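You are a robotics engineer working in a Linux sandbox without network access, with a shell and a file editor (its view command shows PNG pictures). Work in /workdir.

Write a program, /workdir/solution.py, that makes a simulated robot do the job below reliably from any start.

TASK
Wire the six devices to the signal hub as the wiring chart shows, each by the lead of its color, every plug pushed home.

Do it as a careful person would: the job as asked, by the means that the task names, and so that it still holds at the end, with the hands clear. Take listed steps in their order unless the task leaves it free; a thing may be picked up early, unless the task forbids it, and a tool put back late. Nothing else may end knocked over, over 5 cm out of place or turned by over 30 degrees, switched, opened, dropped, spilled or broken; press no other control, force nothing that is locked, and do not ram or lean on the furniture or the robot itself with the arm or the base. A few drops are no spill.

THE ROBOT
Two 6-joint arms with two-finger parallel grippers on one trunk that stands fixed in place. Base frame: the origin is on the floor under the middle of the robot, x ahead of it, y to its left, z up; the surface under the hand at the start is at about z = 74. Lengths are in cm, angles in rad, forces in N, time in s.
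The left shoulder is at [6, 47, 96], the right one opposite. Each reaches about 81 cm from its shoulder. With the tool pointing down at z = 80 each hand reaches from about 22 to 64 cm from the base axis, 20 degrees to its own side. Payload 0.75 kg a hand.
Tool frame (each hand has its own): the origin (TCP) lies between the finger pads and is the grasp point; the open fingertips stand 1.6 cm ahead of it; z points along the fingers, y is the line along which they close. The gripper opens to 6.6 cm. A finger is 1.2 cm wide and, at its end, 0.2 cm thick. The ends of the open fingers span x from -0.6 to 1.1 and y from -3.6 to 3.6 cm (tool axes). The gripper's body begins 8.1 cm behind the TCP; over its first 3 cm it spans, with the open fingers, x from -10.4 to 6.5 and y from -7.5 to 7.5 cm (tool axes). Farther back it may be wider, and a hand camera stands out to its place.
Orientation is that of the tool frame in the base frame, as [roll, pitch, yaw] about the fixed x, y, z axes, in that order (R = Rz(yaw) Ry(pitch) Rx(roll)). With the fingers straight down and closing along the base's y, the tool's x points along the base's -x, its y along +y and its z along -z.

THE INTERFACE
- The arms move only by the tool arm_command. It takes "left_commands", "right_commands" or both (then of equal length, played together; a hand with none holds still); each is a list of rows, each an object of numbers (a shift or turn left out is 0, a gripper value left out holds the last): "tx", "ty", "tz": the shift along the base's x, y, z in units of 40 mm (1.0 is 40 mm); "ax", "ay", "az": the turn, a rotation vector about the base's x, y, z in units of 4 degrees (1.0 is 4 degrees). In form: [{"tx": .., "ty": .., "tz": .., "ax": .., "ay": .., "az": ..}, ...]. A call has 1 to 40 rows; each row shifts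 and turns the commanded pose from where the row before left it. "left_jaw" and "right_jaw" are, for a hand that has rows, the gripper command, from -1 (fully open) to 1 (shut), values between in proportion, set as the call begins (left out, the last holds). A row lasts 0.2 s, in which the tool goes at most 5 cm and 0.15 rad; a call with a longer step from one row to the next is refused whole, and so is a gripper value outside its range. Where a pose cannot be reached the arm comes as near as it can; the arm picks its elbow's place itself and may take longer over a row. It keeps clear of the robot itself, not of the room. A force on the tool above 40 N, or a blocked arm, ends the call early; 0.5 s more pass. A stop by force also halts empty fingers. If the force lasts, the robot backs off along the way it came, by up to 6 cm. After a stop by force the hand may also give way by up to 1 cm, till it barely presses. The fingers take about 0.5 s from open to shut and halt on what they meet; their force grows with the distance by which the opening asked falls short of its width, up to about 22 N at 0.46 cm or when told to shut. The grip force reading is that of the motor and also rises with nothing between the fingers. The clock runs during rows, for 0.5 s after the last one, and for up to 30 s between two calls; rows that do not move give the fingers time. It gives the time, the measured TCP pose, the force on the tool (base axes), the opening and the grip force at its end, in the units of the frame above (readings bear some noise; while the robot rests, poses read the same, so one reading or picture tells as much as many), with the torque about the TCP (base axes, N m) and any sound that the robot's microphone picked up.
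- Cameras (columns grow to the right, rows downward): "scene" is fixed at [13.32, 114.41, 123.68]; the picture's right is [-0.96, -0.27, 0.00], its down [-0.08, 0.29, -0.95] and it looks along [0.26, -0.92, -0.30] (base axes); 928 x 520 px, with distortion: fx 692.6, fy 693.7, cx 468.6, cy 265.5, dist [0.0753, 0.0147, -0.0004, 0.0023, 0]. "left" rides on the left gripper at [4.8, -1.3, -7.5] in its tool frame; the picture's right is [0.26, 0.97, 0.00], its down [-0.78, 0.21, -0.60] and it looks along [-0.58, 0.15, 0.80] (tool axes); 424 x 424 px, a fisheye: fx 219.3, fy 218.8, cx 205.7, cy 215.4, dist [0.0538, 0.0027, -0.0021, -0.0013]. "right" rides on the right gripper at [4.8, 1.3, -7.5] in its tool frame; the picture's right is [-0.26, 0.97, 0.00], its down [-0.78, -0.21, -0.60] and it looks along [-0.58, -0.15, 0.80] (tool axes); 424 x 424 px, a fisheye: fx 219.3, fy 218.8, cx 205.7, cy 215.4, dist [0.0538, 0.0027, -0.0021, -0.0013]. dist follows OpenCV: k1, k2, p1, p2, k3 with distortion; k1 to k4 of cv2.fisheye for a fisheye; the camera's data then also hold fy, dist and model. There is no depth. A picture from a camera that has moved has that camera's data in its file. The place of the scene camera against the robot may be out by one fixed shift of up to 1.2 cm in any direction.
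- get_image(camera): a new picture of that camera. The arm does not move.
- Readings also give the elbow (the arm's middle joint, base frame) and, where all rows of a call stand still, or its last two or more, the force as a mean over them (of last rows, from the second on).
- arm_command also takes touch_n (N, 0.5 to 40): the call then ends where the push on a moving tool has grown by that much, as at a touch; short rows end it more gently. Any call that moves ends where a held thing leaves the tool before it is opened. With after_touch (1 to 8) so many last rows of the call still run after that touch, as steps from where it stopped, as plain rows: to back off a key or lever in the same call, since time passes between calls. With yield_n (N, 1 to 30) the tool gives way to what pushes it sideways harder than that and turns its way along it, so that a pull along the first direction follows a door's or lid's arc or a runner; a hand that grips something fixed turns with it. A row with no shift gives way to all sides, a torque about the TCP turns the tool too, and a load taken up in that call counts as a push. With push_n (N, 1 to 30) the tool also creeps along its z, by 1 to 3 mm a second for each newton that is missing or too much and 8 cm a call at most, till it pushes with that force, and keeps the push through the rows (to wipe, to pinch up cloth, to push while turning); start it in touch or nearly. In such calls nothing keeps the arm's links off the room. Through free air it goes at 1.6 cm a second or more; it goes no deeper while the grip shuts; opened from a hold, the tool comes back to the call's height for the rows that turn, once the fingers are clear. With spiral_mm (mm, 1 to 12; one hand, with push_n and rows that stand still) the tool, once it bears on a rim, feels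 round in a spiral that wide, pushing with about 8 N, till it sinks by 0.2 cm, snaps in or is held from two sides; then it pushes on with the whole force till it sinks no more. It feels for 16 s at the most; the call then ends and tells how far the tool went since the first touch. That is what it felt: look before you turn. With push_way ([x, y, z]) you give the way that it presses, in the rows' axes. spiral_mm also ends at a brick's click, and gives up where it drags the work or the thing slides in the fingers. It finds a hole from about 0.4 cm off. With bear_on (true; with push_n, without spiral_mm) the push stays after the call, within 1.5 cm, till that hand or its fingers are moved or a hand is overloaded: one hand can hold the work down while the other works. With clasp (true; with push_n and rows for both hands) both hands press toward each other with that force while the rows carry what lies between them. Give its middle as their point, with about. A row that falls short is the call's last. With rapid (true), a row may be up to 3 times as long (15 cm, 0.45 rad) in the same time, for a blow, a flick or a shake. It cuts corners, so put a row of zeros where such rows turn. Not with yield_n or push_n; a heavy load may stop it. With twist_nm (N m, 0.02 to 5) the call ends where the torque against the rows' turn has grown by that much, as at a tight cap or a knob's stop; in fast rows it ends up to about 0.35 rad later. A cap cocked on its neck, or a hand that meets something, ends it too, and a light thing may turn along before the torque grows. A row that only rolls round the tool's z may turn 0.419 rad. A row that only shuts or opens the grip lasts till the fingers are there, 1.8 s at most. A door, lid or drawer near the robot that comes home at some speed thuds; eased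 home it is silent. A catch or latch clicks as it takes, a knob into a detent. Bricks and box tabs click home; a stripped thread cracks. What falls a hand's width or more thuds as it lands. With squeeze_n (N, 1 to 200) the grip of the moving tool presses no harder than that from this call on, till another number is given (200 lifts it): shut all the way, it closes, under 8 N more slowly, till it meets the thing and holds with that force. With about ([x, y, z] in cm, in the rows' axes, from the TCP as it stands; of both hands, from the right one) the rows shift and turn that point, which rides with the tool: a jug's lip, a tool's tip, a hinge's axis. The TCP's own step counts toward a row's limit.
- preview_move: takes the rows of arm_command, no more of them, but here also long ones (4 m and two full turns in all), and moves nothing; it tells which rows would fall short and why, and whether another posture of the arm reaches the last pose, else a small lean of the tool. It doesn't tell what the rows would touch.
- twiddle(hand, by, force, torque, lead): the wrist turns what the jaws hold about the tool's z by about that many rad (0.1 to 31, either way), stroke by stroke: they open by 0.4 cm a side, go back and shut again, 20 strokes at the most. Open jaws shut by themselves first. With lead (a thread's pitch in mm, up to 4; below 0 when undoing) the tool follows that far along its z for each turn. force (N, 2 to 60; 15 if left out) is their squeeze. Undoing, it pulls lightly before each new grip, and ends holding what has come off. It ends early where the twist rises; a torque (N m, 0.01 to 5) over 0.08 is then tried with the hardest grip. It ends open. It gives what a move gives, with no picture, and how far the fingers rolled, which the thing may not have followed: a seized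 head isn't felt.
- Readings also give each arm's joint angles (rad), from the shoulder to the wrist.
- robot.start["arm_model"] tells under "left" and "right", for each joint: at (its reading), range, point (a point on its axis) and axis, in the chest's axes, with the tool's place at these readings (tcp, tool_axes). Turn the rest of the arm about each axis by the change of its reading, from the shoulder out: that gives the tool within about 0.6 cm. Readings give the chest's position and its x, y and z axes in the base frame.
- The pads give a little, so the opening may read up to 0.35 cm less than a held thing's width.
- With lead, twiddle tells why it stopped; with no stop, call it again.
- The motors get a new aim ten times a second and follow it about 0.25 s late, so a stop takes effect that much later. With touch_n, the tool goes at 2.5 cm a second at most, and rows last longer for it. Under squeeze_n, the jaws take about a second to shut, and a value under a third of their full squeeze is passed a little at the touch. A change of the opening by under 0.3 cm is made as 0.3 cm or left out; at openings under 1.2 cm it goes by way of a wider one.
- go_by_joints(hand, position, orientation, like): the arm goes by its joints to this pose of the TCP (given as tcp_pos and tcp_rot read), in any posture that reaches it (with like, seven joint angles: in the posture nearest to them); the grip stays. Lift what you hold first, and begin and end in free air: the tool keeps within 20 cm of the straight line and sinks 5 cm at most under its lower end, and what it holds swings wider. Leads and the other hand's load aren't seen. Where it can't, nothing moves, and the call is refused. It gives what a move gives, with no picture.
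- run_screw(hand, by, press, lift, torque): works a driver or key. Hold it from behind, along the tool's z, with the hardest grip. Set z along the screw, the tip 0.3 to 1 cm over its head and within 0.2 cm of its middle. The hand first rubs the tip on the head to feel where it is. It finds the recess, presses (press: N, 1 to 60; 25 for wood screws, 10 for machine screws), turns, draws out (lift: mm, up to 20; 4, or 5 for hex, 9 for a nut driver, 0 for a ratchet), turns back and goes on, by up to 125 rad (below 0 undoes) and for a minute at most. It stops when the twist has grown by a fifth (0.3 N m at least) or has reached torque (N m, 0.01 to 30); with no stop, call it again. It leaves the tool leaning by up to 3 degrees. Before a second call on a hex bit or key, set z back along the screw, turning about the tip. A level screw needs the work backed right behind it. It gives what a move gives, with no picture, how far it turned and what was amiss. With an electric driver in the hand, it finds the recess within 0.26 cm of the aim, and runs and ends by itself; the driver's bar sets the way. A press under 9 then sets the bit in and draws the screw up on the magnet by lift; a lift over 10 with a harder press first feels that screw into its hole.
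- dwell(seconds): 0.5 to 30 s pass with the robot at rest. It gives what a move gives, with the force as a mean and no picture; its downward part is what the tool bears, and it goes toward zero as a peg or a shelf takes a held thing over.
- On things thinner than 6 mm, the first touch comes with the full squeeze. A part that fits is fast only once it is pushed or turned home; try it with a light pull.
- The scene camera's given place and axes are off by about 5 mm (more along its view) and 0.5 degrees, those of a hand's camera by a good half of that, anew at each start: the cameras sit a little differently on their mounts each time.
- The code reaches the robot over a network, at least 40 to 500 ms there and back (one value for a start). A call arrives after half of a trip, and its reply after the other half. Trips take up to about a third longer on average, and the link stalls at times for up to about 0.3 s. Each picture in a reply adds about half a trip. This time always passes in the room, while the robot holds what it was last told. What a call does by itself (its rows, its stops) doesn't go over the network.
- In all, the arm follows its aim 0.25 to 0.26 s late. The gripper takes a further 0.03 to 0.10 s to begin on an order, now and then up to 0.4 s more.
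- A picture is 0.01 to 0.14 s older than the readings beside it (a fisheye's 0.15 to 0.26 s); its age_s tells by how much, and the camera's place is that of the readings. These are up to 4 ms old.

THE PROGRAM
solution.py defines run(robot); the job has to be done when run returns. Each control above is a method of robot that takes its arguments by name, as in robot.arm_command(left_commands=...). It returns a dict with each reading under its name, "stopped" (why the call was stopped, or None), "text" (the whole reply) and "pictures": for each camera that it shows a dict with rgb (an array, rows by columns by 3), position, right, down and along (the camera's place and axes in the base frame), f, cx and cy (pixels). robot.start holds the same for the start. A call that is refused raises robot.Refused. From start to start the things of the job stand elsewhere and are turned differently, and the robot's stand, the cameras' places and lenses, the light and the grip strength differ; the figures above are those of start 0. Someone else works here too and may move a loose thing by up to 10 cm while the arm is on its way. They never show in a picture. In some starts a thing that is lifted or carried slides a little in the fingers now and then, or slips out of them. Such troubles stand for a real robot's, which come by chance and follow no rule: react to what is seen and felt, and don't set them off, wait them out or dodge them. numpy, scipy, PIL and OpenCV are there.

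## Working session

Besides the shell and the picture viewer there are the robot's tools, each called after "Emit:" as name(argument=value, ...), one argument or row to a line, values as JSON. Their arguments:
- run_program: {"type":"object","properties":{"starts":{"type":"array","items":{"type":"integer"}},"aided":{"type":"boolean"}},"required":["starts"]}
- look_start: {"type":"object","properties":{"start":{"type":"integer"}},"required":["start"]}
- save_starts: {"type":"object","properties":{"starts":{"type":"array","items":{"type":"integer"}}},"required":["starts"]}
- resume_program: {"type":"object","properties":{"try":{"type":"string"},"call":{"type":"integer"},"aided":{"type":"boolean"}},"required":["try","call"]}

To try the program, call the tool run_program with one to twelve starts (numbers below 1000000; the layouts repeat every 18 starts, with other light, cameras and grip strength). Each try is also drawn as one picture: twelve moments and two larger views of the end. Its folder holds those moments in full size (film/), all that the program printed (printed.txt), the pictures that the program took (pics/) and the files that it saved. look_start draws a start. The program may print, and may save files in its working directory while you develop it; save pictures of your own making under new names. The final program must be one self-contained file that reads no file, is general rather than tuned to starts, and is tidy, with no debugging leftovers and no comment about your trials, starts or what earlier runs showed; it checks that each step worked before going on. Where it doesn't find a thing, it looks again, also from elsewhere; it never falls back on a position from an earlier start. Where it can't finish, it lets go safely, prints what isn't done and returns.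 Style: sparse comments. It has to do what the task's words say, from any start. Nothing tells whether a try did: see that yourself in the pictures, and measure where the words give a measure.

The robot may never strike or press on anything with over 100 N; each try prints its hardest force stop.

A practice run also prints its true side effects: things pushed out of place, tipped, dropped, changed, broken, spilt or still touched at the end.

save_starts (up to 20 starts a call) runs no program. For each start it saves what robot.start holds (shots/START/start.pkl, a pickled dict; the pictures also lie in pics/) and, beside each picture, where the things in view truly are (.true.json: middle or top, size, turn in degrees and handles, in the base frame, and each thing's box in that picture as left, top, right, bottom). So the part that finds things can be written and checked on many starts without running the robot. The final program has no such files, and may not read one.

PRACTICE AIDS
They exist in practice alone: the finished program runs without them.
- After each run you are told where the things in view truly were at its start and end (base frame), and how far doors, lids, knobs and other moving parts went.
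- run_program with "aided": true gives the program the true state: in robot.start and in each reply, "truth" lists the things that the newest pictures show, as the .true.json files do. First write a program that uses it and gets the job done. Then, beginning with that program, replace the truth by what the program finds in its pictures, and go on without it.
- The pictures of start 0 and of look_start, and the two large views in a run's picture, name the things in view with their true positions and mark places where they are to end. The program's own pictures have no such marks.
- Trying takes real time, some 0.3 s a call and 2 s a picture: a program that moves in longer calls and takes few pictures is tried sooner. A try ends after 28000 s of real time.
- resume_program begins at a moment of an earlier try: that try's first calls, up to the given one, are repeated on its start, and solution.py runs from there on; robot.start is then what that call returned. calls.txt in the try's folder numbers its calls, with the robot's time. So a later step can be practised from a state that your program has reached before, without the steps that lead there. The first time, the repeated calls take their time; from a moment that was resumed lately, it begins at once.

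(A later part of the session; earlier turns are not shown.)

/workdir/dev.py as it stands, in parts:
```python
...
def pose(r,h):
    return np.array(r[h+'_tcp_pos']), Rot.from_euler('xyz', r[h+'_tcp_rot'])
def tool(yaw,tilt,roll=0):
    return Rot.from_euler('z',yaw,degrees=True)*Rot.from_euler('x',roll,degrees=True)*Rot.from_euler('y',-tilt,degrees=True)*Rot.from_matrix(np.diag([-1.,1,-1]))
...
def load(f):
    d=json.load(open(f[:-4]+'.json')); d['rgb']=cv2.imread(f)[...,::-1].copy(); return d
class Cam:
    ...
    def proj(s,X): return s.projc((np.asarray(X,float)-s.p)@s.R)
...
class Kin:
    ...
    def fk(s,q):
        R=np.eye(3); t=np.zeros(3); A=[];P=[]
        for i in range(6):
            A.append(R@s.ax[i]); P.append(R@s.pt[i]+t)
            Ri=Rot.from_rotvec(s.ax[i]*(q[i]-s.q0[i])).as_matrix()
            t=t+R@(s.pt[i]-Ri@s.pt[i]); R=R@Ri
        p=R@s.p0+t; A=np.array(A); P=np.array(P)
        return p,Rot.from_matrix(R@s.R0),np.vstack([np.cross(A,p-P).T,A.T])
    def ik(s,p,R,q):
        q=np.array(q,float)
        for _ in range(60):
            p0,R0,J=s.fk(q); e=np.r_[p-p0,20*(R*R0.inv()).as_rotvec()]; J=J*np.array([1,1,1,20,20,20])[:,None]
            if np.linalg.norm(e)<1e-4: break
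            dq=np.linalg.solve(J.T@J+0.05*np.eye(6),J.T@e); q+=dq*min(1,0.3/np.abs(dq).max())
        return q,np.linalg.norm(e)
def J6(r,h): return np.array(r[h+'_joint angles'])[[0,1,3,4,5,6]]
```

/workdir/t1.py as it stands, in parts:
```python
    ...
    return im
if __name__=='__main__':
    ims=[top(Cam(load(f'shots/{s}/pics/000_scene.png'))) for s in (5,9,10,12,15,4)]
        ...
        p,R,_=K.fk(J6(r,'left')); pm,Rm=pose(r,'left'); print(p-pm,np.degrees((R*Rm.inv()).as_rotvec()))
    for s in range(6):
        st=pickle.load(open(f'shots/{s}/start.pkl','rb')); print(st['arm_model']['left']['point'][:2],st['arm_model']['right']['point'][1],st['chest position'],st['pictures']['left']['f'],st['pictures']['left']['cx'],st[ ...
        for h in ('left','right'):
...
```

View /workdir/tmp/m.png

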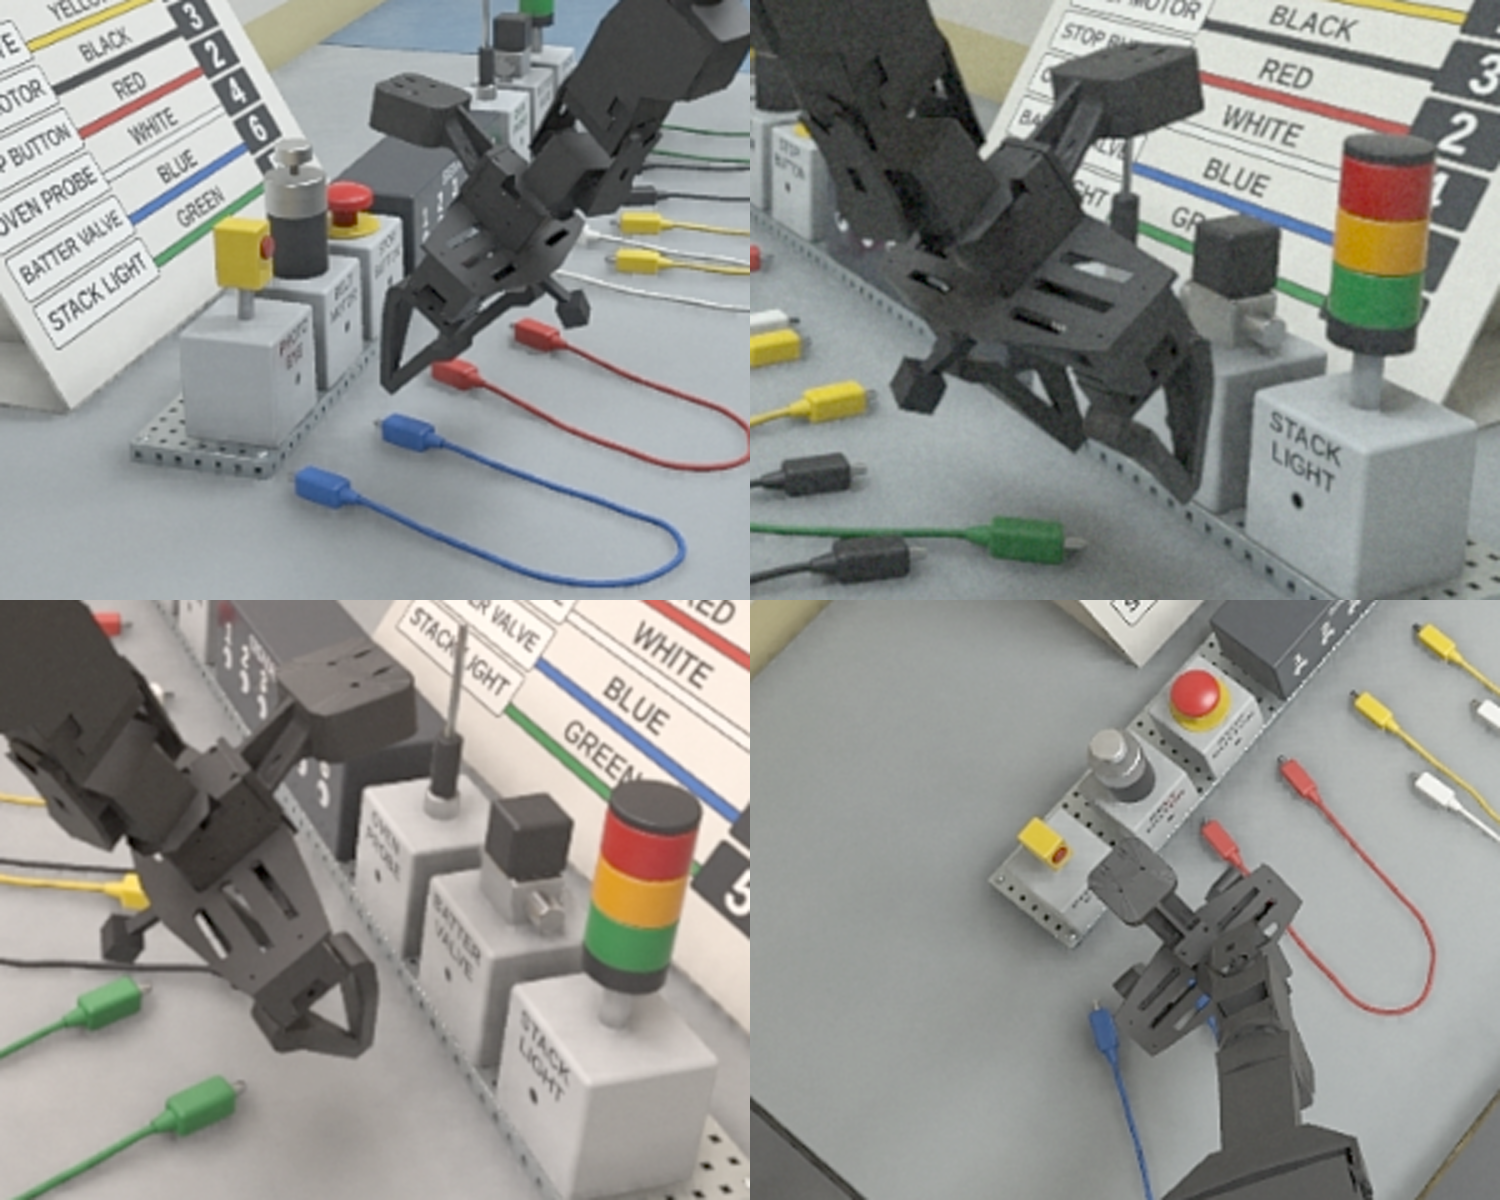

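```bash
cd /workdir; cat > t2.py <<'E'
from dev import *
def face(c,x=53,y0=-45,y1=40,z0=70,z1=90,k=20,grid=True):
    Z,Y=np.meshgrid(np.arange(z1,z0,-1/k),np.arange(y1,y0,-1/k),indexing='ij')
    P=np.stack([np.full_like(Z,x),Y,Z],-1)
    uv=c.proj(P).astype(np.float32)
    im=cv2.remap(c.rgb,uv[...,0],uv[...,1],cv2.INTER_CUBIC)
    if grid:
        for z in range(z0,z1,5): cv2.line(im,(0,(z1-z)*k),(30,(z1-z)*k),(255,0,255),1); cv2.putText(im,str(z),(2,(z1-z)*k),0,0.5,(255,0,255))
        for y in range(-40,50,5): cv2.line(im,((y1-y)*k,0),((y1-y)*k,25),(255,0,255),1); cv2.putText(im,str(y),((y1-y)*k,12),0,0.5,(255,0,255))
    return im
def pics(run):
    return [(h,Cam(r['pictures'][h])) for h,r in pickle.load(open(f'runs/{run}/log.pkl','rb'))[1:]]
if __name__=='__main__':
    P=pics('005_start0')
    ims=[face(P[i][1],z0=68,z1=84) for i in (2,3)]+[face(Cam(load('shots/2/pics/000_scene.png')),z0=72,z1=84,x=52)]
    cv2.imwrite('tmp/m.png',np.vstack(ims)[...,::-1])
E
rm tmp/m.png; python3 t2.py
```

```text
(no output)
```

View /workdir/tmp/m.png

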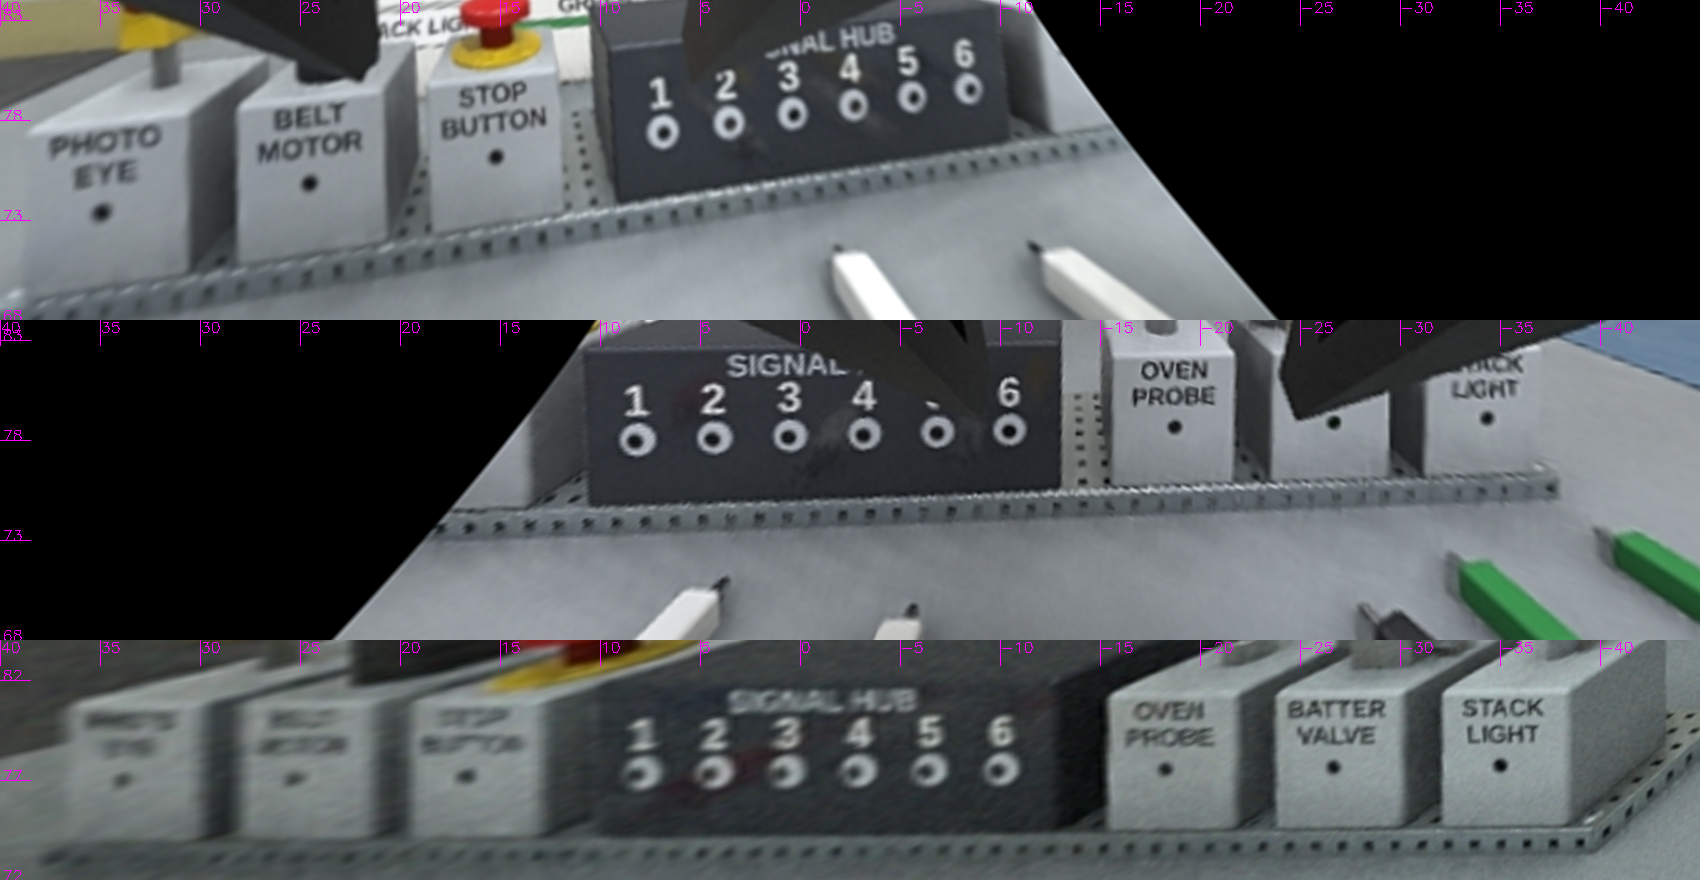

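```bash
cd /workdir; cat > t3.py <<'E'
from dev import *
from t2 import pics, face
from scipy.optimize import least_squares
import itertools
SY=np.array([33.6,25.3,17.0,8.9,5.35,1.8,-1.8,-5.35,-8.9,-17.0,-25.3,-33.6]); RING=np.array([0]*3+[1]*6+[0]*3)
def disc(k,radii,vals):
    n=int(np.ceil(radii[-1]*k)); y,x=np.mgrid[-n:n+1,-n:n+1]; r=np.hypot(x,y)/k
    t=np.zeros_like(r)+vals[-1]
    for rr,v in list(zip(radii,vals))[-2::-1]:
        w=np.clip((rr-r)*k/1.5+.5,0,1); t=t*(1-w)+v*w
    return t.astype(np.float32)
def rect(c,x,y0,y1,z0,z1,k):
    Z,Y=np.meshgrid(np.arange(z1,z0,-1/k),np.arange(y1,y0,-1/k),indexing='ij')
    uv=c.proj(np.stack([np.full_like(Z,x),Y,Z],-1)).astype(np.float32)
    g=c.rgb.astype(np.float32).mean(2)
    return cv2.remap(g,uv[...,0],uv[...,1],cv2.INTER_CUBIC)
def peaks(im,t,thr,con,k):
    s=cv2.matchTemplate(im,t,cv2.TM_CCOEFF_NORMED); t0=t-t.mean(); a=cv2.matchTemplate(im,t0/(t0**2).sum(),cv2.TM_CCORR)
    m=(s==cv2.dilate(s,np.ones((int(k*.6)|1,)*2)))&(s>thr)&(a>con); m[[0,-1]]=0; m[:,[0,-1]]=0
    out=[]
    for i,j in zip(*np.nonzero(m)):
        di=(s[i-1,j]-s[i+1,j])/(2*(s[i-1,j]-2*s[i,j]+s[i+1,j])-1e-9); dj=(s[i,j-1]-s[i,j+1])/(2*(s[i,j-1]-2*s[i,j]+s[i,j+1])-1e-9)
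        out.append((i+di+t.shape[0]//2,j+dj+t.shape[1]//2,s[i,j],a[i,j]))
    return np.array(out).reshape(-1,4)
def sockets(c,x,k=14,z0=66,z1=88):
    im=rect(c,x,-50,45,z0,z1,k); out=[]
    for ty,t in enumerate((disc(k,[.3,.95],[0,1]),disc(k,[.3,.78,1.1],[0,1,.2]))):
        for i,j,s,a in peaks(im,t,.7 if ty==0 else .62,25,k):
            P=np.array([x,45-j/k,z1-i/k]); out.append((ty,P[1],P[2],s,*c.proj(P)))
    return np.array(out).reshape(-1,6)
def moved(c,v):
    import copy
    d=copy.copy(c); d.p=c.p+v[:3]; d.R=Rot.from_rotvec(v[3:6]).as_matrix()@c.R; return d
def assoc(D):
    best=(0,None)
    for a,b in itertools.combinations(range(len(D)),2):
        dy=D[a,1]-D[b,1]
        if abs(dy)<2.5 or abs((D[a,2]-D[b,2])/dy)>.35: continue
        for i in range(12):
            for j in (i-1,i+1):
                if not 0<=j<12 or RING[i]!=D[a,0] or RING[j]!=D[b,0]: continue
                s=dy/(SY[i]-SY[j])
                if not .7<s<1.45 or abs(D[a,1]-SY[i]+3)>9: continue
                M={i:a,j:b}
                for n in sorted(set(range(12))-{i,j},key=lambda n:abs(SY[n]-SY[i])):
                    I=list(M); A=D[list(M.values())]
                    near=sorted(range(len(I)),key=lambda m:abs(SY[I[m]]-SY[n]))[:3]
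                    f=np.polyfit(SY[I][near],A[near,1],1); y=np.polyval(f,SY[n]); z=np.polyval(np.polyfit(A[:,1],A[:,2],1),y)
                    gap=abs(SY[I[near[0]]]-SY[n])
                    e=np.hypot((D[:,1]-y)/(.3+.2*gap),(D[:,2]-z)/(.2+.03*gap))+9*(D[:,0]!=RING[n])
                    m=e.argmin()
                    if e[m]<1 and m not in M.values(): M[n]=m
                sc=len(M)-.1*abs(np.mean(D[list(M.values()),1]-SY[list(M)])+3)
                if sc>best[0]: best=(sc,M)
    return best[1]
if __name__=='__main__':
    ims=[]
    for s in (0,2,4,5,9,15):
        for n,(h,c) in enumerate(pics(f'005_start{s}')):
            if h=='scene': continue
            D=sockets(c,53); M=assoc(D)
            print(s,n,h,len(D),sorted(M) if M else None, D[list(M.values()),3].min().round(2) if M else '')
E
python3 t3.py
```

```text
0 0 left 11 [0, 1, 2, 3, 4, 5, 6, 7, 8, 9] 0.76
0 1 right 6 [2, 3, 4, 7, 8, 9] 0.76
0 2 left 9 [0, 1, 2, 3, 4, 5, 6, 7, 8] 0.8
0 3 right 8 [3, 4, 5, 6, 7, 8, 9, 11] 0.84
0 4 left 7 [0, 1, 2, 3, 4, 5] 0.7
0 5 right 7 [6, 7, 8, 9, 10, 11] 0.72
0 6 left 1 None 
0 7 right 4 None 
0 9 left 5 [1, 2] 0.89
0 10 right 3 [7, 9, 10] 0.63
0 11 left 15 [0, 1, 2] 0.72
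0 12 right 1 None 
2 0 left 8 [1, 2, 3, 5, 6, 7, 8] 0.72
2 1 right 8 [2, 3, 4, 8, 9, 10, 11] 0.74
2 2 left 10 [0, 1, 2, 3, 4, 5, 6, 7, 8] 0.9
2 3 right 9 [3, 4, 5, 6, 7, 8, 9, 10, 11] 0.87
2 4 left 3 [0, 2, 3] 0.89
2 5 right 5 [7, 8, 9, 10, 11] 0.9
2 6 left 3 None 
2 7 right 2 [10, 11] 0.78
2 9 left 2 None 
2 10 right 10 [9, 10, 11] 0.74
2 11 left 9 [0, 1] 0.71
2 12 right 18 [9, 10, 11] 0.7
4 0 left 10 [0, 1, 2, 3, 4, 5, 6, 7, 8, 9] 0.74
4 1 right 10 [2, 3, 4, 5, 7, 8, 9, 10, 11] 0.8
4 2 left 9 [0, 1, 2, 3, 4, 5, 6, 7, 8] 0.89
4 3 right 10 [2, 3, 4, 5, 6, 7, 8, 9, 10, 11] 0.85
4 4 left 6 [0, 1, 2, 3, 4, 5] 0.8
4 5 right 8 [4, 5, 6, 7, 8, 9, 10, 11] 0.73
4 6 left 1 None 
4 7 right 1 None 
4 9 left 2 None 
4 10 right 7 [10, 11] 0.71
4 11 left 5 [2, 3, 6] 0.87
4 12 right 9 [7, 8, 10] 0.88
5 0 left 8 [1, 2, 3, 6, 7, 8, 9] 0.82
5 1 right 10 [1, 2, 3, 4, 5, 7, 8, 9, 11] 0.82
5 2 left 8 [1, 2, 3, 4, 5, 6, 7, 8] 0.73
5 3 right 12 [2, 3, 4, 5, 6, 7, 8, 9, 10, 11] 0.9
5 4 left 3 [0, 2, 3] 0.8
5 5 right 8 [5, 6, 7, 8, 9, 10, 11] 0.89
5 6 left 3 None 
5 7 right 1 None 
5 9 left 1 None 
5 10 right 7 [10, 11] 0.74
5 11 left 1 None 
5 12 right 8 [9, 10, 11] 0.7
9 0 left 9 [0, 1, 2, 3, 5, 6, 7, 8, 9] 0.67
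9 1 right 6 [2, 3, 4, 7, 8, 9] 0.84
9 2 left 9 [0, 1, 2, 3, 4, 5, 6, 7, 8] 0.85
9 3 right 9 [3, 4, 5, 6, 7, 8, 9, 11] 0.79
9 4 left 5 [0, 1, 2, 3, 4] 0.71
9 5 right 7 [6, 7, 8, 9, 10, 11] 0.71
9 6 left 1 None 
9 7 right 7 [10, 11] 0.85
9 9 left 3 None 
9 10 right 4 [7, 9, 10] 0.75
9 11 left 8 [0, 2, 3] 0.8
9 12 right 3 [4, 7, 8] 0.71
15 0 left 10 [0, 1, 2, 3, 5, 6, 7, 8, 9] 0.84
15 1 right 11 [1, 2, 3, 4, 5, 7, 8, 9, 10, 11] 0.85
15 2 left 10 [0, 1, 2, 3, 4, 5, 6, 7, 8] 0.89
15 3 right 11 [2, 3, 4, 5, 6, 7, 8, 9, 10, 11] 0.83
15 4 left 5 [0, 1, 2, 3, 4] 0.87
15 5 right 8 [4, 5, 6, 7, 8, 9, 10, 11] 0.74
15 6 left 1 None 
15 7 right 1 None 
15 9 left 2 None 
15 10 right 1 None 
15 11 left 11 [0, 1, 2] 0.7
15 12 right 5 [10, 11] 0.7
```

```bash
cd /workdir; cat > t4.py <<'E'
from t3 import *
def fit(c,P,uv,sp=1.0,sr=0.1):
    f=lambda v:np.r_[((moved(c,v).proj(P)-uv)/.3).ravel(),v[:3]/sp,v[3:]/sr]
    return least_squares(f,np.zeros(6),loss='soft_l1').x
if __name__=='__main__':
    # scene pictures: sockets on the plane, for scale
    res=[]
    for s in range(18):
        c=Cam(load(f'shots/{s}/pics/000_scene.png'))
        D=sockets(c,52.8); M=assoc(D) if len(D)>1 else None
        if not M or len(M)<7: continue
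        I=np.array(sorted(M)); uv=D[[M[i] for i in I],4:6]
        h=c.hit(uv,77.8)
        print(s,c.p,I,'\n   x',h[:,0].round(1),'\n   y',h[:,1].round(2))
    ims=[]
    for s,n in ((2,2),(2,3),(15,2),(15,3)):
        h,c=pics(f'005_start{s}')[n]
        D=sockets(c,53); M=assoc(D); I=list(M)
        P=np.stack([np.full(len(I),53.),SY[I]-2,np.full(len(I),77.8)],1)
        v=fit(c,P,D[list(M.values()),4:6]); print(v[:3],np.degrees(v[3:]))
        ims.append(face(moved(c,v),53,-20 if h=='left' else -42,38 if h=='left' else 16,73,83,30,False))
    cv2.imwrite('tmp/m.png',np.vstack(ims)[...,::-1])
E
rm -f tmp/m.png; python3 t4.py
```

```text
0 [ 13.32 114.41 123.68] [ 0  1  2  3  4  5  6  7  8 10] 
   x [53.5 53.5 53.6 53.8 53.8 53.8 53.8 53.8 53.9 53.8] 
   y [ 22.38  13.86   5.24  -3.3   -7.01 -10.67 -14.38 -18.02 -21.73 -39.35]
1 [ 13.58  79.66 116.87] [ 0  1  2  3  4  5  6  7  8  9 10 11] 
   x [53.9 54.  54.1 54.2 54.3 54.3 54.4 54.4 54.4 54.4 54.5 54.6] 
   y [ 26.46  18.21  10.02   1.82  -1.69  -5.18  -8.71 -12.17 -15.63 -24.03 -32.34 -40.46]
2 [  9.08 -79.29 108.86] [ 0  1  2  3  4  5  6  7  8  9 10 11] 
   x [50.9 51.  51.2 51.4 51.5 51.5 51.5 51.6 51.6 51.7 51.8 51.9] 
   y [ 31.04  22.9   14.87   6.7    3.25  -0.23  -3.68  -7.12 -10.58 -18.74 -26.9  -35.08]
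3 [   6.94 -119.29  140.66] [ 3  4  5  6  7  8  9 10 11] 
   x [51.4 51.4 51.4 51.4 51.4 51.5 51.4 51.4 51.5] 
   y [  5.37   2.03  -1.39  -4.71  -8.09 -11.52 -19.47 -27.47 -35.47]
4 [ 21.56 -78.66 126.07] [ 0  1  3  4  5  6  7  8  9 10 11] 
   x [51.7 51.7 52.  52.  52.  52.1 52.1 52.1 52.  52.1 52.1] 
   y [ 31.22  22.83   6.59   3.02  -0.42  -3.86  -7.42 -10.86 -19.05 -27.24 -35.45]
6 [ 14.63 -83.95 120.51] [ 0  1  2  3  4  5  6  7  8  9 10 11] 
   x [53.3 53.4 53.3 53.5 53.5 53.5 53.5 53.5 53.5 53.4 53.4 53.4] 
   y [ 29.51  21.39  13.32   5.15   1.73  -1.69  -5.1   -8.55 -11.98 -20.09 -28.25 -36.41]
7 [  3.95 109.64 131.83] [0 1 2 3 4 5 6 7 8 9] 
   x [52.8 52.8 52.7 52.8 52.8 52.8 52.8 52.8 52.8 52.6] 
   y [ 26.34  18.16  10.08   1.97  -1.47  -4.93  -8.41 -11.8  -15.27 -23.35]
8 [   0.07 -113.61  137.03] [ 0  2  3  4  5  6  7  8  9 10 11] 
   x [52.  52.1 52.3 52.3 52.3 52.3 52.3 52.3 52.3 52.3 52.4] 
   y [ 31.29  14.94   6.78   3.33  -0.14  -3.57  -7.03 -10.53 -18.61 -26.73 -34.88]
9 [ 19.57  -2.27 180.54] [ 0  4  6  7  8 10 11] 
   x [52.6 52.9 52.9 52.9 53.  52.9 53. ] 
   y [ 28.11   0.5   -6.33  -9.78 -13.19 -29.35 -37.37]
10 [ 19.14  -5.33 182.27] [ 0  1  2  3  5  8 11] 
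   x [52.3 52.3 52.3 52.4 52.4 52.3 52.1] 
   y [ 28.36  20.26  12.15   4.1   -2.72 -13.01 -37.25]
11 [ 14.03  79.51 118.81] [ 0  1  2  3  4  5  6  7  8  9 10] 
   x [54.1 54.1 54.1 54.2 54.2 54.2 54.2 54.3 54.3 54.2 54.2] 
   y [ 28.32  20.16  12.03   3.94   0.49  -2.91  -6.41  -9.83 -13.26 -21.38 -29.5 ]
12 [ -4.33  12.45 208.45] [0 1 4 5 6 7 8] 
   x [52.5 52.6 52.9 52.9 52.9 53.  53. ] 
   y [ 28.42  20.36   0.74  -2.66  -6.1   -9.51 -12.97]
13 [ 14.29  72.72 125.02] [ 0  1  2  3  4  5  6  7  8  9 10] 
   x [53.1 53.  53.  53.1 53.1 53.1 53.1 53.1 53.1 53.  53. ] 
   y [ 28.04  19.89  11.73   3.58   0.15  -3.3   -6.75 -10.16 -13.66 -21.8  -29.86]
14 [  21.02 -115.74  136.29] [ 4  5  6  7  8  9 10 11] 
   x [53.8 53.8 53.8 53.7 53.7 53.5 53.4 53.4] 
   y [  1.54  -1.78  -5.2   -8.62 -12.01 -20.04 -28.08 -36.13]
16 [ 13.81 -87.43 128.35] [ 1  2  3  4  5  6  7  8  9 10 11] 
   x [53.5 53.5 53.6 53.6 53.6 53.6 53.6 53.6 53.5 53.5 53.5] 
   y [ 24.93  16.55   8.22   4.62   1.19  -2.35  -5.86  -9.37 -17.65 -25.96 -34.24]
17 [  5.48  75.92 119.06] [ 0  1  2  3  4  5  6  7  8  9 10 11] 
   x [53.2 53.2 53.2 53.3 53.2 53.2 53.2 53.2 53.2 53.1 53.1 53. ] 
   y [ 26.51  18.23   9.98   1.69  -1.78  -5.34  -8.87 -12.37 -15.87 -24.12 -32.37 -40.6 ]
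[-0.111  3.228  0.072] [-0.925  0.039 -0.429]
[ 1.07  -0.086 -0.499] [-5.785 -0.508  2.882]
[-0.323  2.182  0.236] [-0.579 -0.252 -3.177]
[-0.684  1.91   0.25 ] [-0.171  1.66   4.379]
```

View /workdir/tmp/m.png

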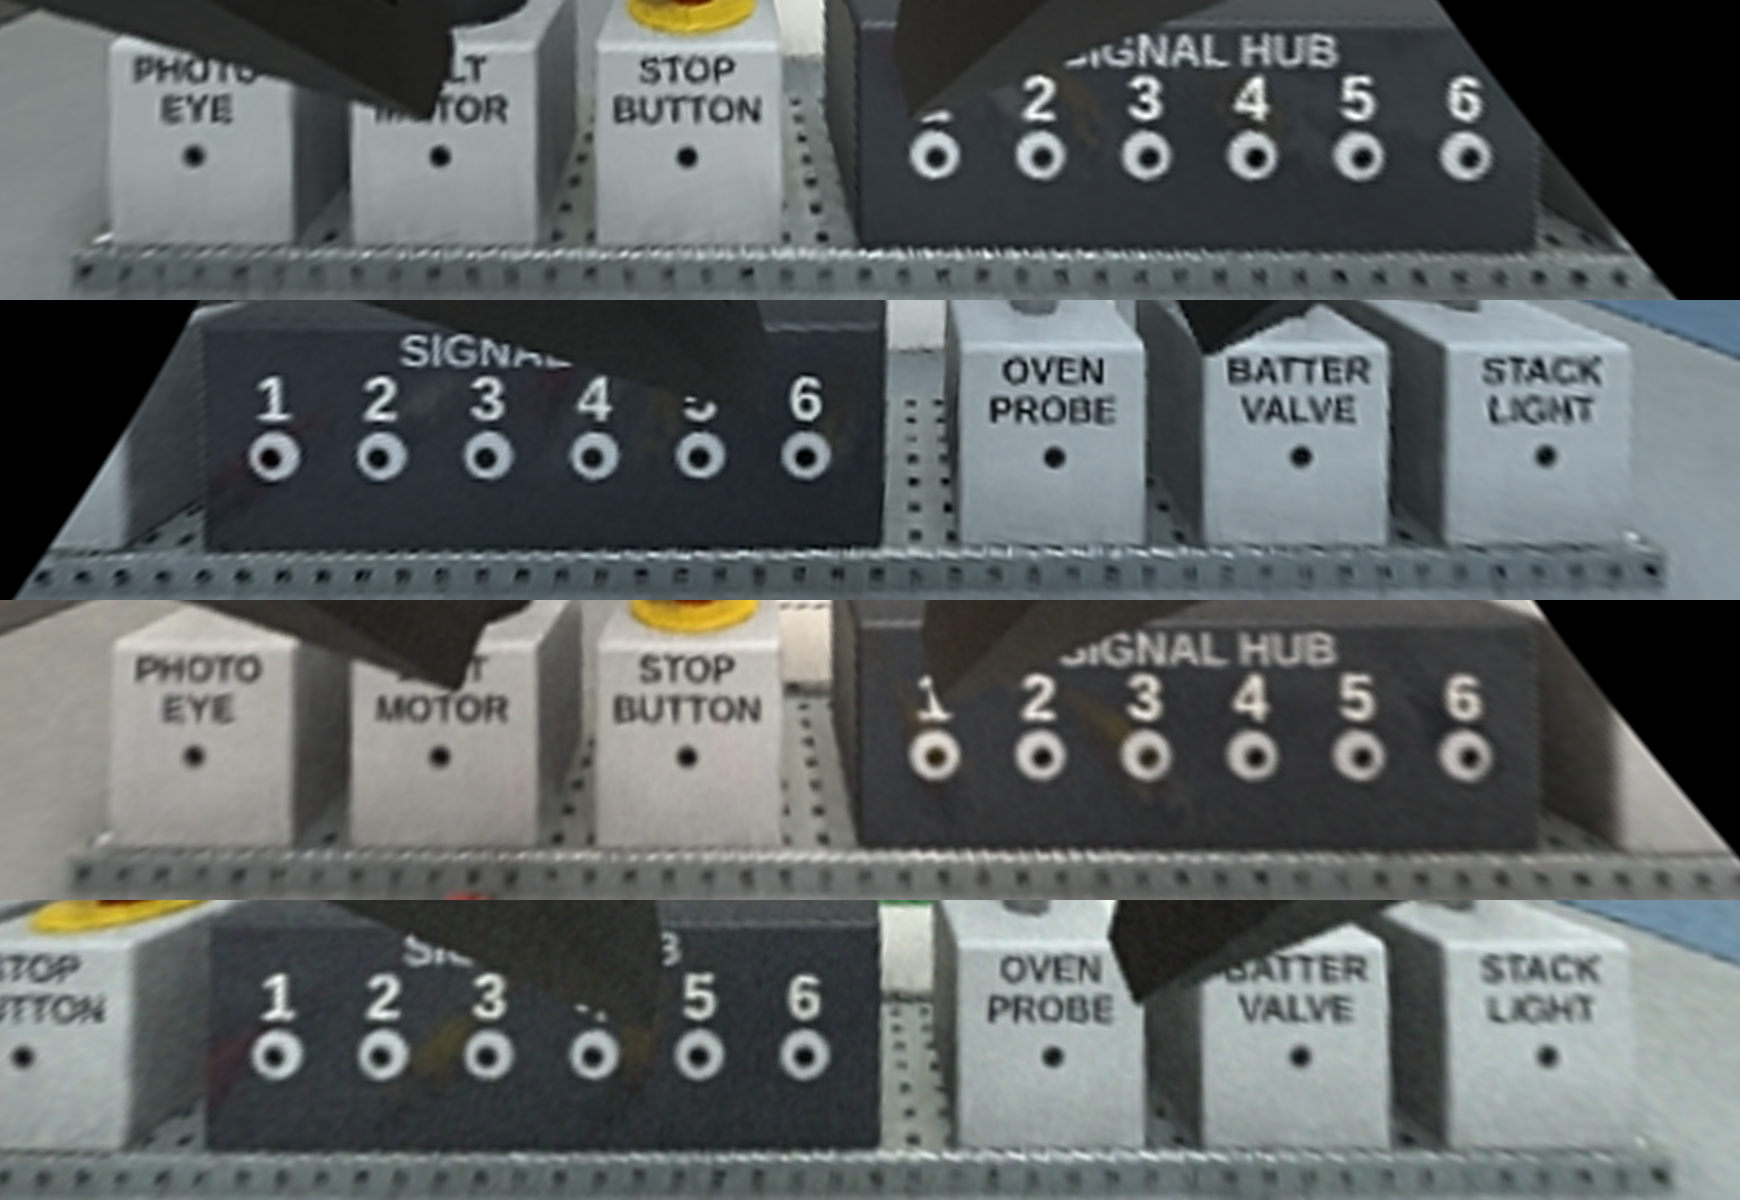

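```bash
cd /workdir; cat > t5.py <<'E'
from t3 import *
import t3
from scipy.sparse import lil_matrix
SY=np.array([32.5,24.5,16.5,8.5,5.1,1.7,-1.7,-5.1,-8.5,-16.5,-24.5,-32.5]); t3.SY=SY
# panel frame: x=0 face, y=0 middle, z=0 socket row
def fit(c,P,uv,sp=1.0,sr=0.1):
    f=lambda v:np.r_[((moved(c,v).proj(P)-uv)/.3).ravel(),v[:3]/sp,v[3:]/sr]
    return least_squares(f,np.zeros(6),loss='soft_l1').x
def patch(c,P,w,h,k=20):
    nw,nh=int(round(w*k)),int(round(h*k))
    Z,Y=np.meshgrid(P[2]-np.arange(-nh,nh+1)/k,P[1]-np.arange(-nw,nw+1)/k,indexing='ij')
    uv=c.proj(np.stack([np.full_like(Z,P[0]),Y,Z],-1)).astype(np.float32)
    if uv.min()<3 or uv.max()>420 or np.hypot(*(uv-c.c).reshape(-1,2).T).max()>245: return None
    return cv2.remap(c.g,uv[...,0],uv[...,1],cv2.INTER_CUBIC)
def find(c,P,t,sy,sz,k=20):
    im=patch(c,P,(t.shape[1]//2)/k+sy,(t.shape[0]//2)/k+sz,k)
    if im is None: return None
    s=cv2.matchTemplate(im,t,cv2.TM_CCOEFF_NORMED); i,j=np.unravel_index(s.argmax(),s.shape)
    if i in (0,s.shape[0]-1) or j in (0,s.shape[1]-1): return None
    di=(s[i-1,j]-s[i+1,j])/(2*(s[i-1,j]-2*s[i,j]+s[i+1,j])-1e-9); dj=(s[i,j-1]-s[i,j+1])/(2*(s[i,j-1]-2*s[i,j]+s[i,j+1])-1e-9)
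    Q=P+np.array([0,-(j+dj-s.shape[1]//2)/k,-(i+di-s.shape[0]//2)/k])
    return c.proj(Q),s[i,j]
if __name__=='__main__':
    V=[]
    for s in (0,2,4,5,9,15):
        for n,(h,c) in enumerate(pics(f'005_start{s}')[:6]):
            c.g=c.rgb.astype(np.float32).mean(2)
            D=sockets(c,53); M=assoc(D); I=list(M)
            if len(I)<5: continue
            c0=moved(c,np.r_[-52.7,3.5,-78.2,0,0,0])
            P=np.stack([np.zeros(len(I)),SY[I],np.zeros(len(I))],1)
            v=fit(c0,P,D[list(M.values()),4:6],2.); V.append([s,n,h,c0,moved(c0,v)])
    # features: text patches (free y,z on the face), sockets, strip holes
    T=[np.array([0,y+d,2.2]) for y in SY[RING==0] for d in (-1.2,1.2)]+[np.array([0,y,1.9]) for y in SY[RING==1]]+[np.array([0,y,3.4]) for y in (-2.5,0,2.5)]
    par=np.array([-0.6,-3.55,0.3,1.27,-0.07])
    dot=disc(20,[.3,.95],[0,1]); ring=disc(20,[.3,.78,1.1],[0,1,.2]); hole=disc(20,[.2,.42],[0,1])
    for it in range(5):
        tem=[]
        for P in T:
            A=[patch(v[4],P,1.2,1.0 if P[2]<3 else .6) for v in V]; A=[(a-a.mean())/a.std() for a in A if a is not None and a.std()>20]
            m=np.median(A,0); w=np.array([(a*m).mean() for a in A]); tem.append(np.mean([a for a,x in zip(A,w) if x>=np.median(w)],0).astype(np.float32))
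        O=[]
        for n,v in enumerate(V):
            c=v[4]
            for i in range(12):
                r=find(c,np.array([0,SY[i],0]),ring if RING[i] else dot,.4,.4)
                if r and r[1]>.8: O.append((n,0,i,*r[0]))
            for i,P in enumerate(T):
                r=find(c,P,tem[i],.4,.4)
                if r and r[1]>.8: O.append((n,1,i,*r[0]))
            for i in range(-28,29):
                r=find(c,np.array([par[0],par[2]+i*par[3],par[1]]),hole,.6 if it<2 else .3,.7 if it<2 else .3)
                if r and r[1]>.7: O.append((n,2,i,*r[0]))
        O=np.array(O); vi=O[:,0].astype(int); ty=O[:,1].astype(int); ii=O[:,2].astype(int); N=len(V); nT=len(T)
        def f(x):
            q=x[6*N:6*N+5]; Tq=np.array(T).copy(); Tq[:,1:]+=x[6*N+5:].reshape(-1,2)
            P=np.zeros((len(O),3)); m=ty==0; P[m,1]=SY[ii[m]]; P[m,0]=q[4]*np.where(RING[ii[m]],.5,1)
            m=ty==1; P[m]=Tq[ii[m]]; m=ty==2; P[m,0]=q[0]; P[m,2]=q[1]; P[m,1]=q[2]+ii[m]*q[3]
            e=np.zeros((len(O),2))
            for n in range(N):
                m=vi==n; e[m]=moved(V[n][4],x[6*n:6*n+6]).proj(P[m])-O[m,3:]
            return np.r_[e.ravel()/.3,x[:6*N]/np.tile([3,3,3,.2,.2,.2],N),x[6*N+5:]]
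        x0=np.r_[np.zeros(6*N),par,np.zeros(2*nT)]
        S=lil_matrix((2*len(O)+6*N+2*nT,len(x0)))
        for o in range(len(O)):
            S[2*o:2*o+2,6*vi[o]:6*vi[o]+6]=1; S[2*o:2*o+2,6*N:6*N+5]=1
            if ty[o]==1: S[2*o:2*o+2,6*N+5+2*ii[o]:6*N+7+2*ii[o]]=1
        for j in range(6*N): S[2*len(O)+j,j]=1
        for j in range(2*nT): S[2*len(O)+6*N+j,6*N+5+j]=1
        r=least_squares(f,x0,jac_sparsity=S,loss='soft_l1',x_scale='jac',max_nfev=25); x=r.x; par=x[6*N:6*N+5]
        for n in range(N): V[n][4]=moved(V[n][4],x[6*n:6*n+6])
        e=np.hypot(*(r.fun[:2*len(O)].reshape(-1,2)*.3).T)
        print(it,par,[(int((ty==t).sum()),np.median(e[ty==t]).round(2)) for t in range(3)],flush=True)
    pickle.dump(V,open('tmp/V.pkl','wb'))
    for s,n,h,c0,c in V: print(s,n,h,(c.p-c0.p).round(2),np.degrees(Rot.from_matrix(c.R@c0.R.T).as_rotvec()).round(1))
E
python3 t5.py
```

```text
0 [-0.58  -3.481  0.377  1.273 -0.16 ] [(249, np.float64(0.62)), (301, np.float64(0.48)), (767, np.float64(0.65))]
1 [-0.447 -3.596  0.465  1.275 -0.137] [(239, np.float64(0.66)), (285, np.float64(0.45)), (801, np.float64(0.46))]
2 [-0.344 -3.71   0.507  1.277 -0.14 ] [(235, np.float64(0.44)), (280, np.float64(0.31)), (652, np.float64(0.3))]
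3 [-0.187 -3.855  0.609  1.272 -0.158] [(237, np.float64(0.14)), (279, np.float64(0.13)), (632, np.float64(0.22))]
4 [-0.133 -3.901  0.63   1.27  -0.17 ] [(246, np.float64(0.06)), (289, np.float64(0.08)), (769, np.float64(0.18))]
0 0 left [ 0.44  0.24 -0.87] [ 3.3 -4.3 -5.1]
0 1 right [1.04 0.11 0.54] [ 0.2  3.6 -1.6]
0 2 left [ 0.13 -0.11 -0.4 ] [ 3.1 -3.  -7.2]
0 3 right [ 1.03 -0.34  0.21] [-0.2  3.  -2.8]
0 4 left [-0.   -0.35 -0.46] [ 3.9 -2.  -7.4]
0 5 right [ 0.82 -0.17  0.29] [ 0.2  2.6 -3.1]
2 0 left [0.54 0.92 0.22] [-0.4  0.1  0.4]
2 1 right [ 1.51 -0.72 -0.01] [-4.7  2.4  3.9]
2 2 left [0.38 0.93 0.39] [-0.7  1.1  0.1]
2 3 right [ 1.78 -0.88  0.07] [-6.   1.4  2.4]
2 5 right [ 1.53 -0.79  0.08] [-5.9  2.3  2.6]
4 0 left [-0.18 -0.02 -0.17] [-1.3 -3.3  0.4]
4 1 right [ 0.18  1.01 -0.36] [-1.6 -2.8  1.7]
4 2 left [-0.74 -0.18 -0.  ] [-2.4 -1.2 -1.7]
4 3 right [-0.03  1.25 -0.06] [-0.7 -1.5  3.3]
4 4 left [-0.7  -0.21  0.05] [-2.2 -0.9 -1.9]
4 5 right [ 0.15  1.16 -0.01] [-1.2 -0.7  3.7]
5 0 left [ 1.06 -0.51 -0.2 ] [-1.6  3.4  2.7]
5 1 right [0.52 1.43 0.37] [-1.  -1.9  0.2]
5 2 left [ 1.18  1.04 -0.17] [-2.3  4.   2.8]
5 3 right [0.01 1.63 0.59] [ 0.1 -0.9  1.7]
5 5 right [0.08 1.53 0.58] [-0.3 -0.5  2. ]
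9 0 left [ 0.8  -0.53 -0.11] [ 3.4 -1.4 -4.1]
9 1 right [ 1.25  0.56 -0.1 ] [ 0.3  2.2 -2.1]
9 2 left [-0.12  0.19 -0.  ] [ 2.9 -1.5 -5.7]
9 3 right [ 1.43  0.25 -0.01] [ 0.5  2.2 -2.8]
9 4 left [-0.19  0.14 -0.02] [ 3.2 -1.  -5.9]
9 5 right [1.35 0.3  0.05] [ 0.7  1.9 -3.1]
15 0 left [ 0.19  0.04 -0.07] [-0.2 -1.7 -1.7]
15 1 right [-0.08  0.88 -0.  ] [ 0.9 -0.6  4. ]
15 2 left [-0.15 -0.11  0.1 ] [-0.3 -0.5 -2.7]
15 3 right [-0.53  0.87 -0.05] [-0.3  1.1  4.2]
15 4 left [-0.07 -0.17  0.14] [-0.1 -0.3 -2.6]
15 5 right [-0.51  0.84  0.03] [-0.1  0.7  4.1]
```

```bash
cd /workdir; python3 - <<'E'
s=open('t5.py').read()
s=s.replace("r=least_squares(f,x0,jac_sparsity=S,loss='soft_l1',x_scale='jac',max_nfev=25); x=r.x; par=x[6*N:6*N+5]",
"""from scipy.optimize._numdiff import approx_derivative
        x=x0.copy(); S=S.tocsr()
        for _ in range(10):
            r0=f(x); J=approx_derivative(f,x,sparsity=S,method='2-point').toarray(); w=1/(1+r0**2); w[2*len(O):]=1
            H=J.T@(J*w[:,None]); x=x-np.linalg.solve(H,J.T@(w*r0))
        class r: fun=f(x)
        par=x[6*N:6*N+5]; print(np.sqrt(np.diag(np.linalg.inv(H)))[6*N:6*N+5])""")
s=s.replace("par=np.array([-0.6,-3.55,0.3,1.27,-0.07])","par=np.array([-0.1,-3.9,0.635,1.27,-0.1])").replace("range(5):\n        tem","range(6):\n        tem").replace("range(-28,29)","range(-28,28)")
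open('t5.py','w').write(s)
E
python3 t5.py
```

```text
[0.027 0.005 0.004 0.    0.014]
0 [-0.105 -3.904  0.631  1.27  -0.159] [(249, np.float64(0.06)), (301, np.float64(0.07)), (834, np.float64(0.17))]
[0.028 0.005 0.004 0.    0.014]
1 [-0.117 -3.902  0.631  1.27  -0.166] [(250, np.float64(0.06)), (294, np.float64(0.07)), (823, np.float64(0.17))]
[0.028 0.005 0.004 0.    0.014]
2 [-0.119 -3.902  0.631  1.27  -0.166] [(250, np.float64(0.06)), (294, np.float64(0.07)), (837, np.float64(0.17))]
[0.028 0.005 0.004 0.    0.014]
3 [-0.12  -3.902  0.631  1.27  -0.166] [(250, np.float64(0.06)), (294, np.float64(0.07)), (840, np.float64(0.17))]
[0.028 0.005 0.004 0.    0.014]
4 [-0.12  -3.902  0.631  1.27  -0.167] [(250, np.float64(0.06)), (294, np.float64(0.07)), (837, np.float64(0.17))]
[0.028 0.005 0.004 0.    0.014]
5 [-0.12  -3.902  0.631  1.27  -0.167] [(250, np.float64(0.06)), (294, np.float64(0.07)), (839, np.float64(0.17))]
0 0 left [ 0.41  0.23 -0.88] [ 3.3 -4.4 -5.1]
0 1 right [1.02 0.01 0.42] [ 0.4  3.4 -1.5]
0 2 left [ 0.1  -0.11 -0.47] [ 3.1 -3.2 -7.2]
0 3 right [ 1.01 -0.33  0.18] [-0.2  2.9 -2.8]
0 4 left [ 0.18 -0.04 -0.45] [ 3.5 -1.8 -7.9]
0 5 right [ 0.81 -0.17  0.24] [ 0.2  2.5 -3.1]
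2 0 left [0.5  0.92 0.19] [-0.4  0.   0.4]
2 1 right [ 1.52 -0.7   0.03] [-4.7  2.5  3.9]
2 2 left [0.35 0.94 0.33] [-0.7  0.9  0. ]
2 3 right [ 1.75 -0.88  0.03] [-6.   1.3  2.4]
2 5 right [ 1.51 -0.79  0.04] [-5.9  2.2  2.6]
4 0 left [-0.2   0.01 -0.19] [-1.3 -3.3  0.4]
4 1 right [ 0.15  1.03 -0.36] [-1.6 -2.8  1.7]
4 2 left [-0.77 -0.16 -0.07] [-2.4 -1.3 -1.7]
4 3 right [-0.06  1.25 -0.11] [-0.7 -1.6  3.3]
4 4 left [-0.64 -0.11 -0.  ] [-2.3 -0.9 -2.1]
4 5 right [ 0.13  1.16 -0.06] [-1.2 -0.9  3.7]
5 0 left [ 1.02  0.66 -0.24] [-3.2  3.3  1.5]
5 1 right [0.48 1.43 0.34] [-1.  -2.   0.2]
5 2 left [ 1.15  1.05 -0.22] [-2.3  3.9  2.8]
5 3 right [-0.03  1.63  0.53] [ 0.1 -1.   1.7]
5 5 right [0.06 1.53 0.53] [-0.3 -0.6  2. ]
9 0 left [ 0.2   0.33 -0.08] [ 2.2 -2.3 -5.1]
9 1 right [ 1.25  0.57 -0.1 ] [ 0.3  2.2 -2.1]
9 2 left [-0.16  0.2  -0.06] [ 2.9 -1.6 -5.7]
9 3 right [ 1.43  0.22 -0.07] [ 0.5  2.1 -2.8]
9 4 left [-0.16  0.21 -0.07] [ 3.1 -1.1 -6.1]
9 5 right [1.32 0.31 0.01] [ 0.7  1.8 -3.1]
15 0 left [ 0.12  0.04 -0.14] [-0.2 -1.9 -1.7]
15 1 right [-0.11  0.88 -0.03] [ 0.9 -0.7  4. ]
15 2 left [-0.18 -0.11  0.04] [-0.3 -0.6 -2.7]
15 3 right [-0.57  0.87 -0.1 ] [-0.3  0.9  4.2]
15 4 left [-0.04 -0.1   0.08] [-0.2 -0.4 -2.8]
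15 5 right [-0.53  0.84 -0.02] [-0.1  0.6  4.2]
```

```bash
cd /workdir; cat > t6.py <<'E'
from dev import *
from scipy.optimize import least_squares
log=pickle.load(open('runs/004_start0/log.pkl','rb')); st=pickle.load(open('shots/0/start.pkl','rb'))
K=Kin(st['arm_model']['left'],np.array([0,0,96.])); Rc=tool(0,35); E=[];T=[]
for pc,r in log:
    p,R=pose(r,'left'); q=J6(r,'left'); qc,_=K.ik(pc,Rc,q); qm,_=K.ik(p,R,q); J=K.fk(qm)[2]
    T.append(J[:3].T@np.array(r['left_force'])/100+J[3:].T@np.array(r['left_wrist_torque'])); E.append(qm-qc)
E=np.array(E);T=np.array(T)
for i in range(6): a=np.polyfit(E[:,i],T[:,i],1); print(i,a,np.corrcoef(E[:,i],T[:,i])[0,1].round(2),T[:,i].min().round(2),T[:,i].max().round(2))
ims=[]
for h in ('left','right'):
    M=[]
    for s in range(18):
        st=pickle.load(open(f'shots/{s}/start.pkl','rb')); g=st['pictures'][h]['rgb'].astype(float).mean(2); M.append(g<70)
    im=(np.mean(M,0)*255).astype(np.uint8); im=cv2.resize(cv2.cvtColor(im,cv2.COLOR_GRAY2BGR),None,fx=2,fy=2,interpolation=cv2.INTER_NEAREST)
    for s in range(18):
        st=pickle.load(open(f'shots/{s}/start.pkl','rb')); c=Cam(st['pictures'][h]); p,R=pose(st,h)
        for y in (-3.3,3.3):
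            for x in (-.6,.6):
                u,v=c.proj(p+R.apply([x,y,1.6]))*2+.5; cv2.circle(im,(int(u),int(v)),1,(0,0,255),-1)
    ims.append(im[::-1,::-1])
cv2.imwrite('tmp/m.png',np.hstack(ims))
E
rm -f tmp/m.png; python3 t6.py
```

```text
0 [62.151  0.239] 0.39 -1.15 1.04
1 [72.663  0.927] 0.67 -2.11 2.29
2 [239.013  -6.422] 0.95 -2.38 2.78
3 [-56.601  -0.301] -0.72 -0.48 0.47
4 [-91.453  -1.936] -0.2 -1.48 1.45
5 [6.693 0.013] 0.67 -0.08 0.14
```

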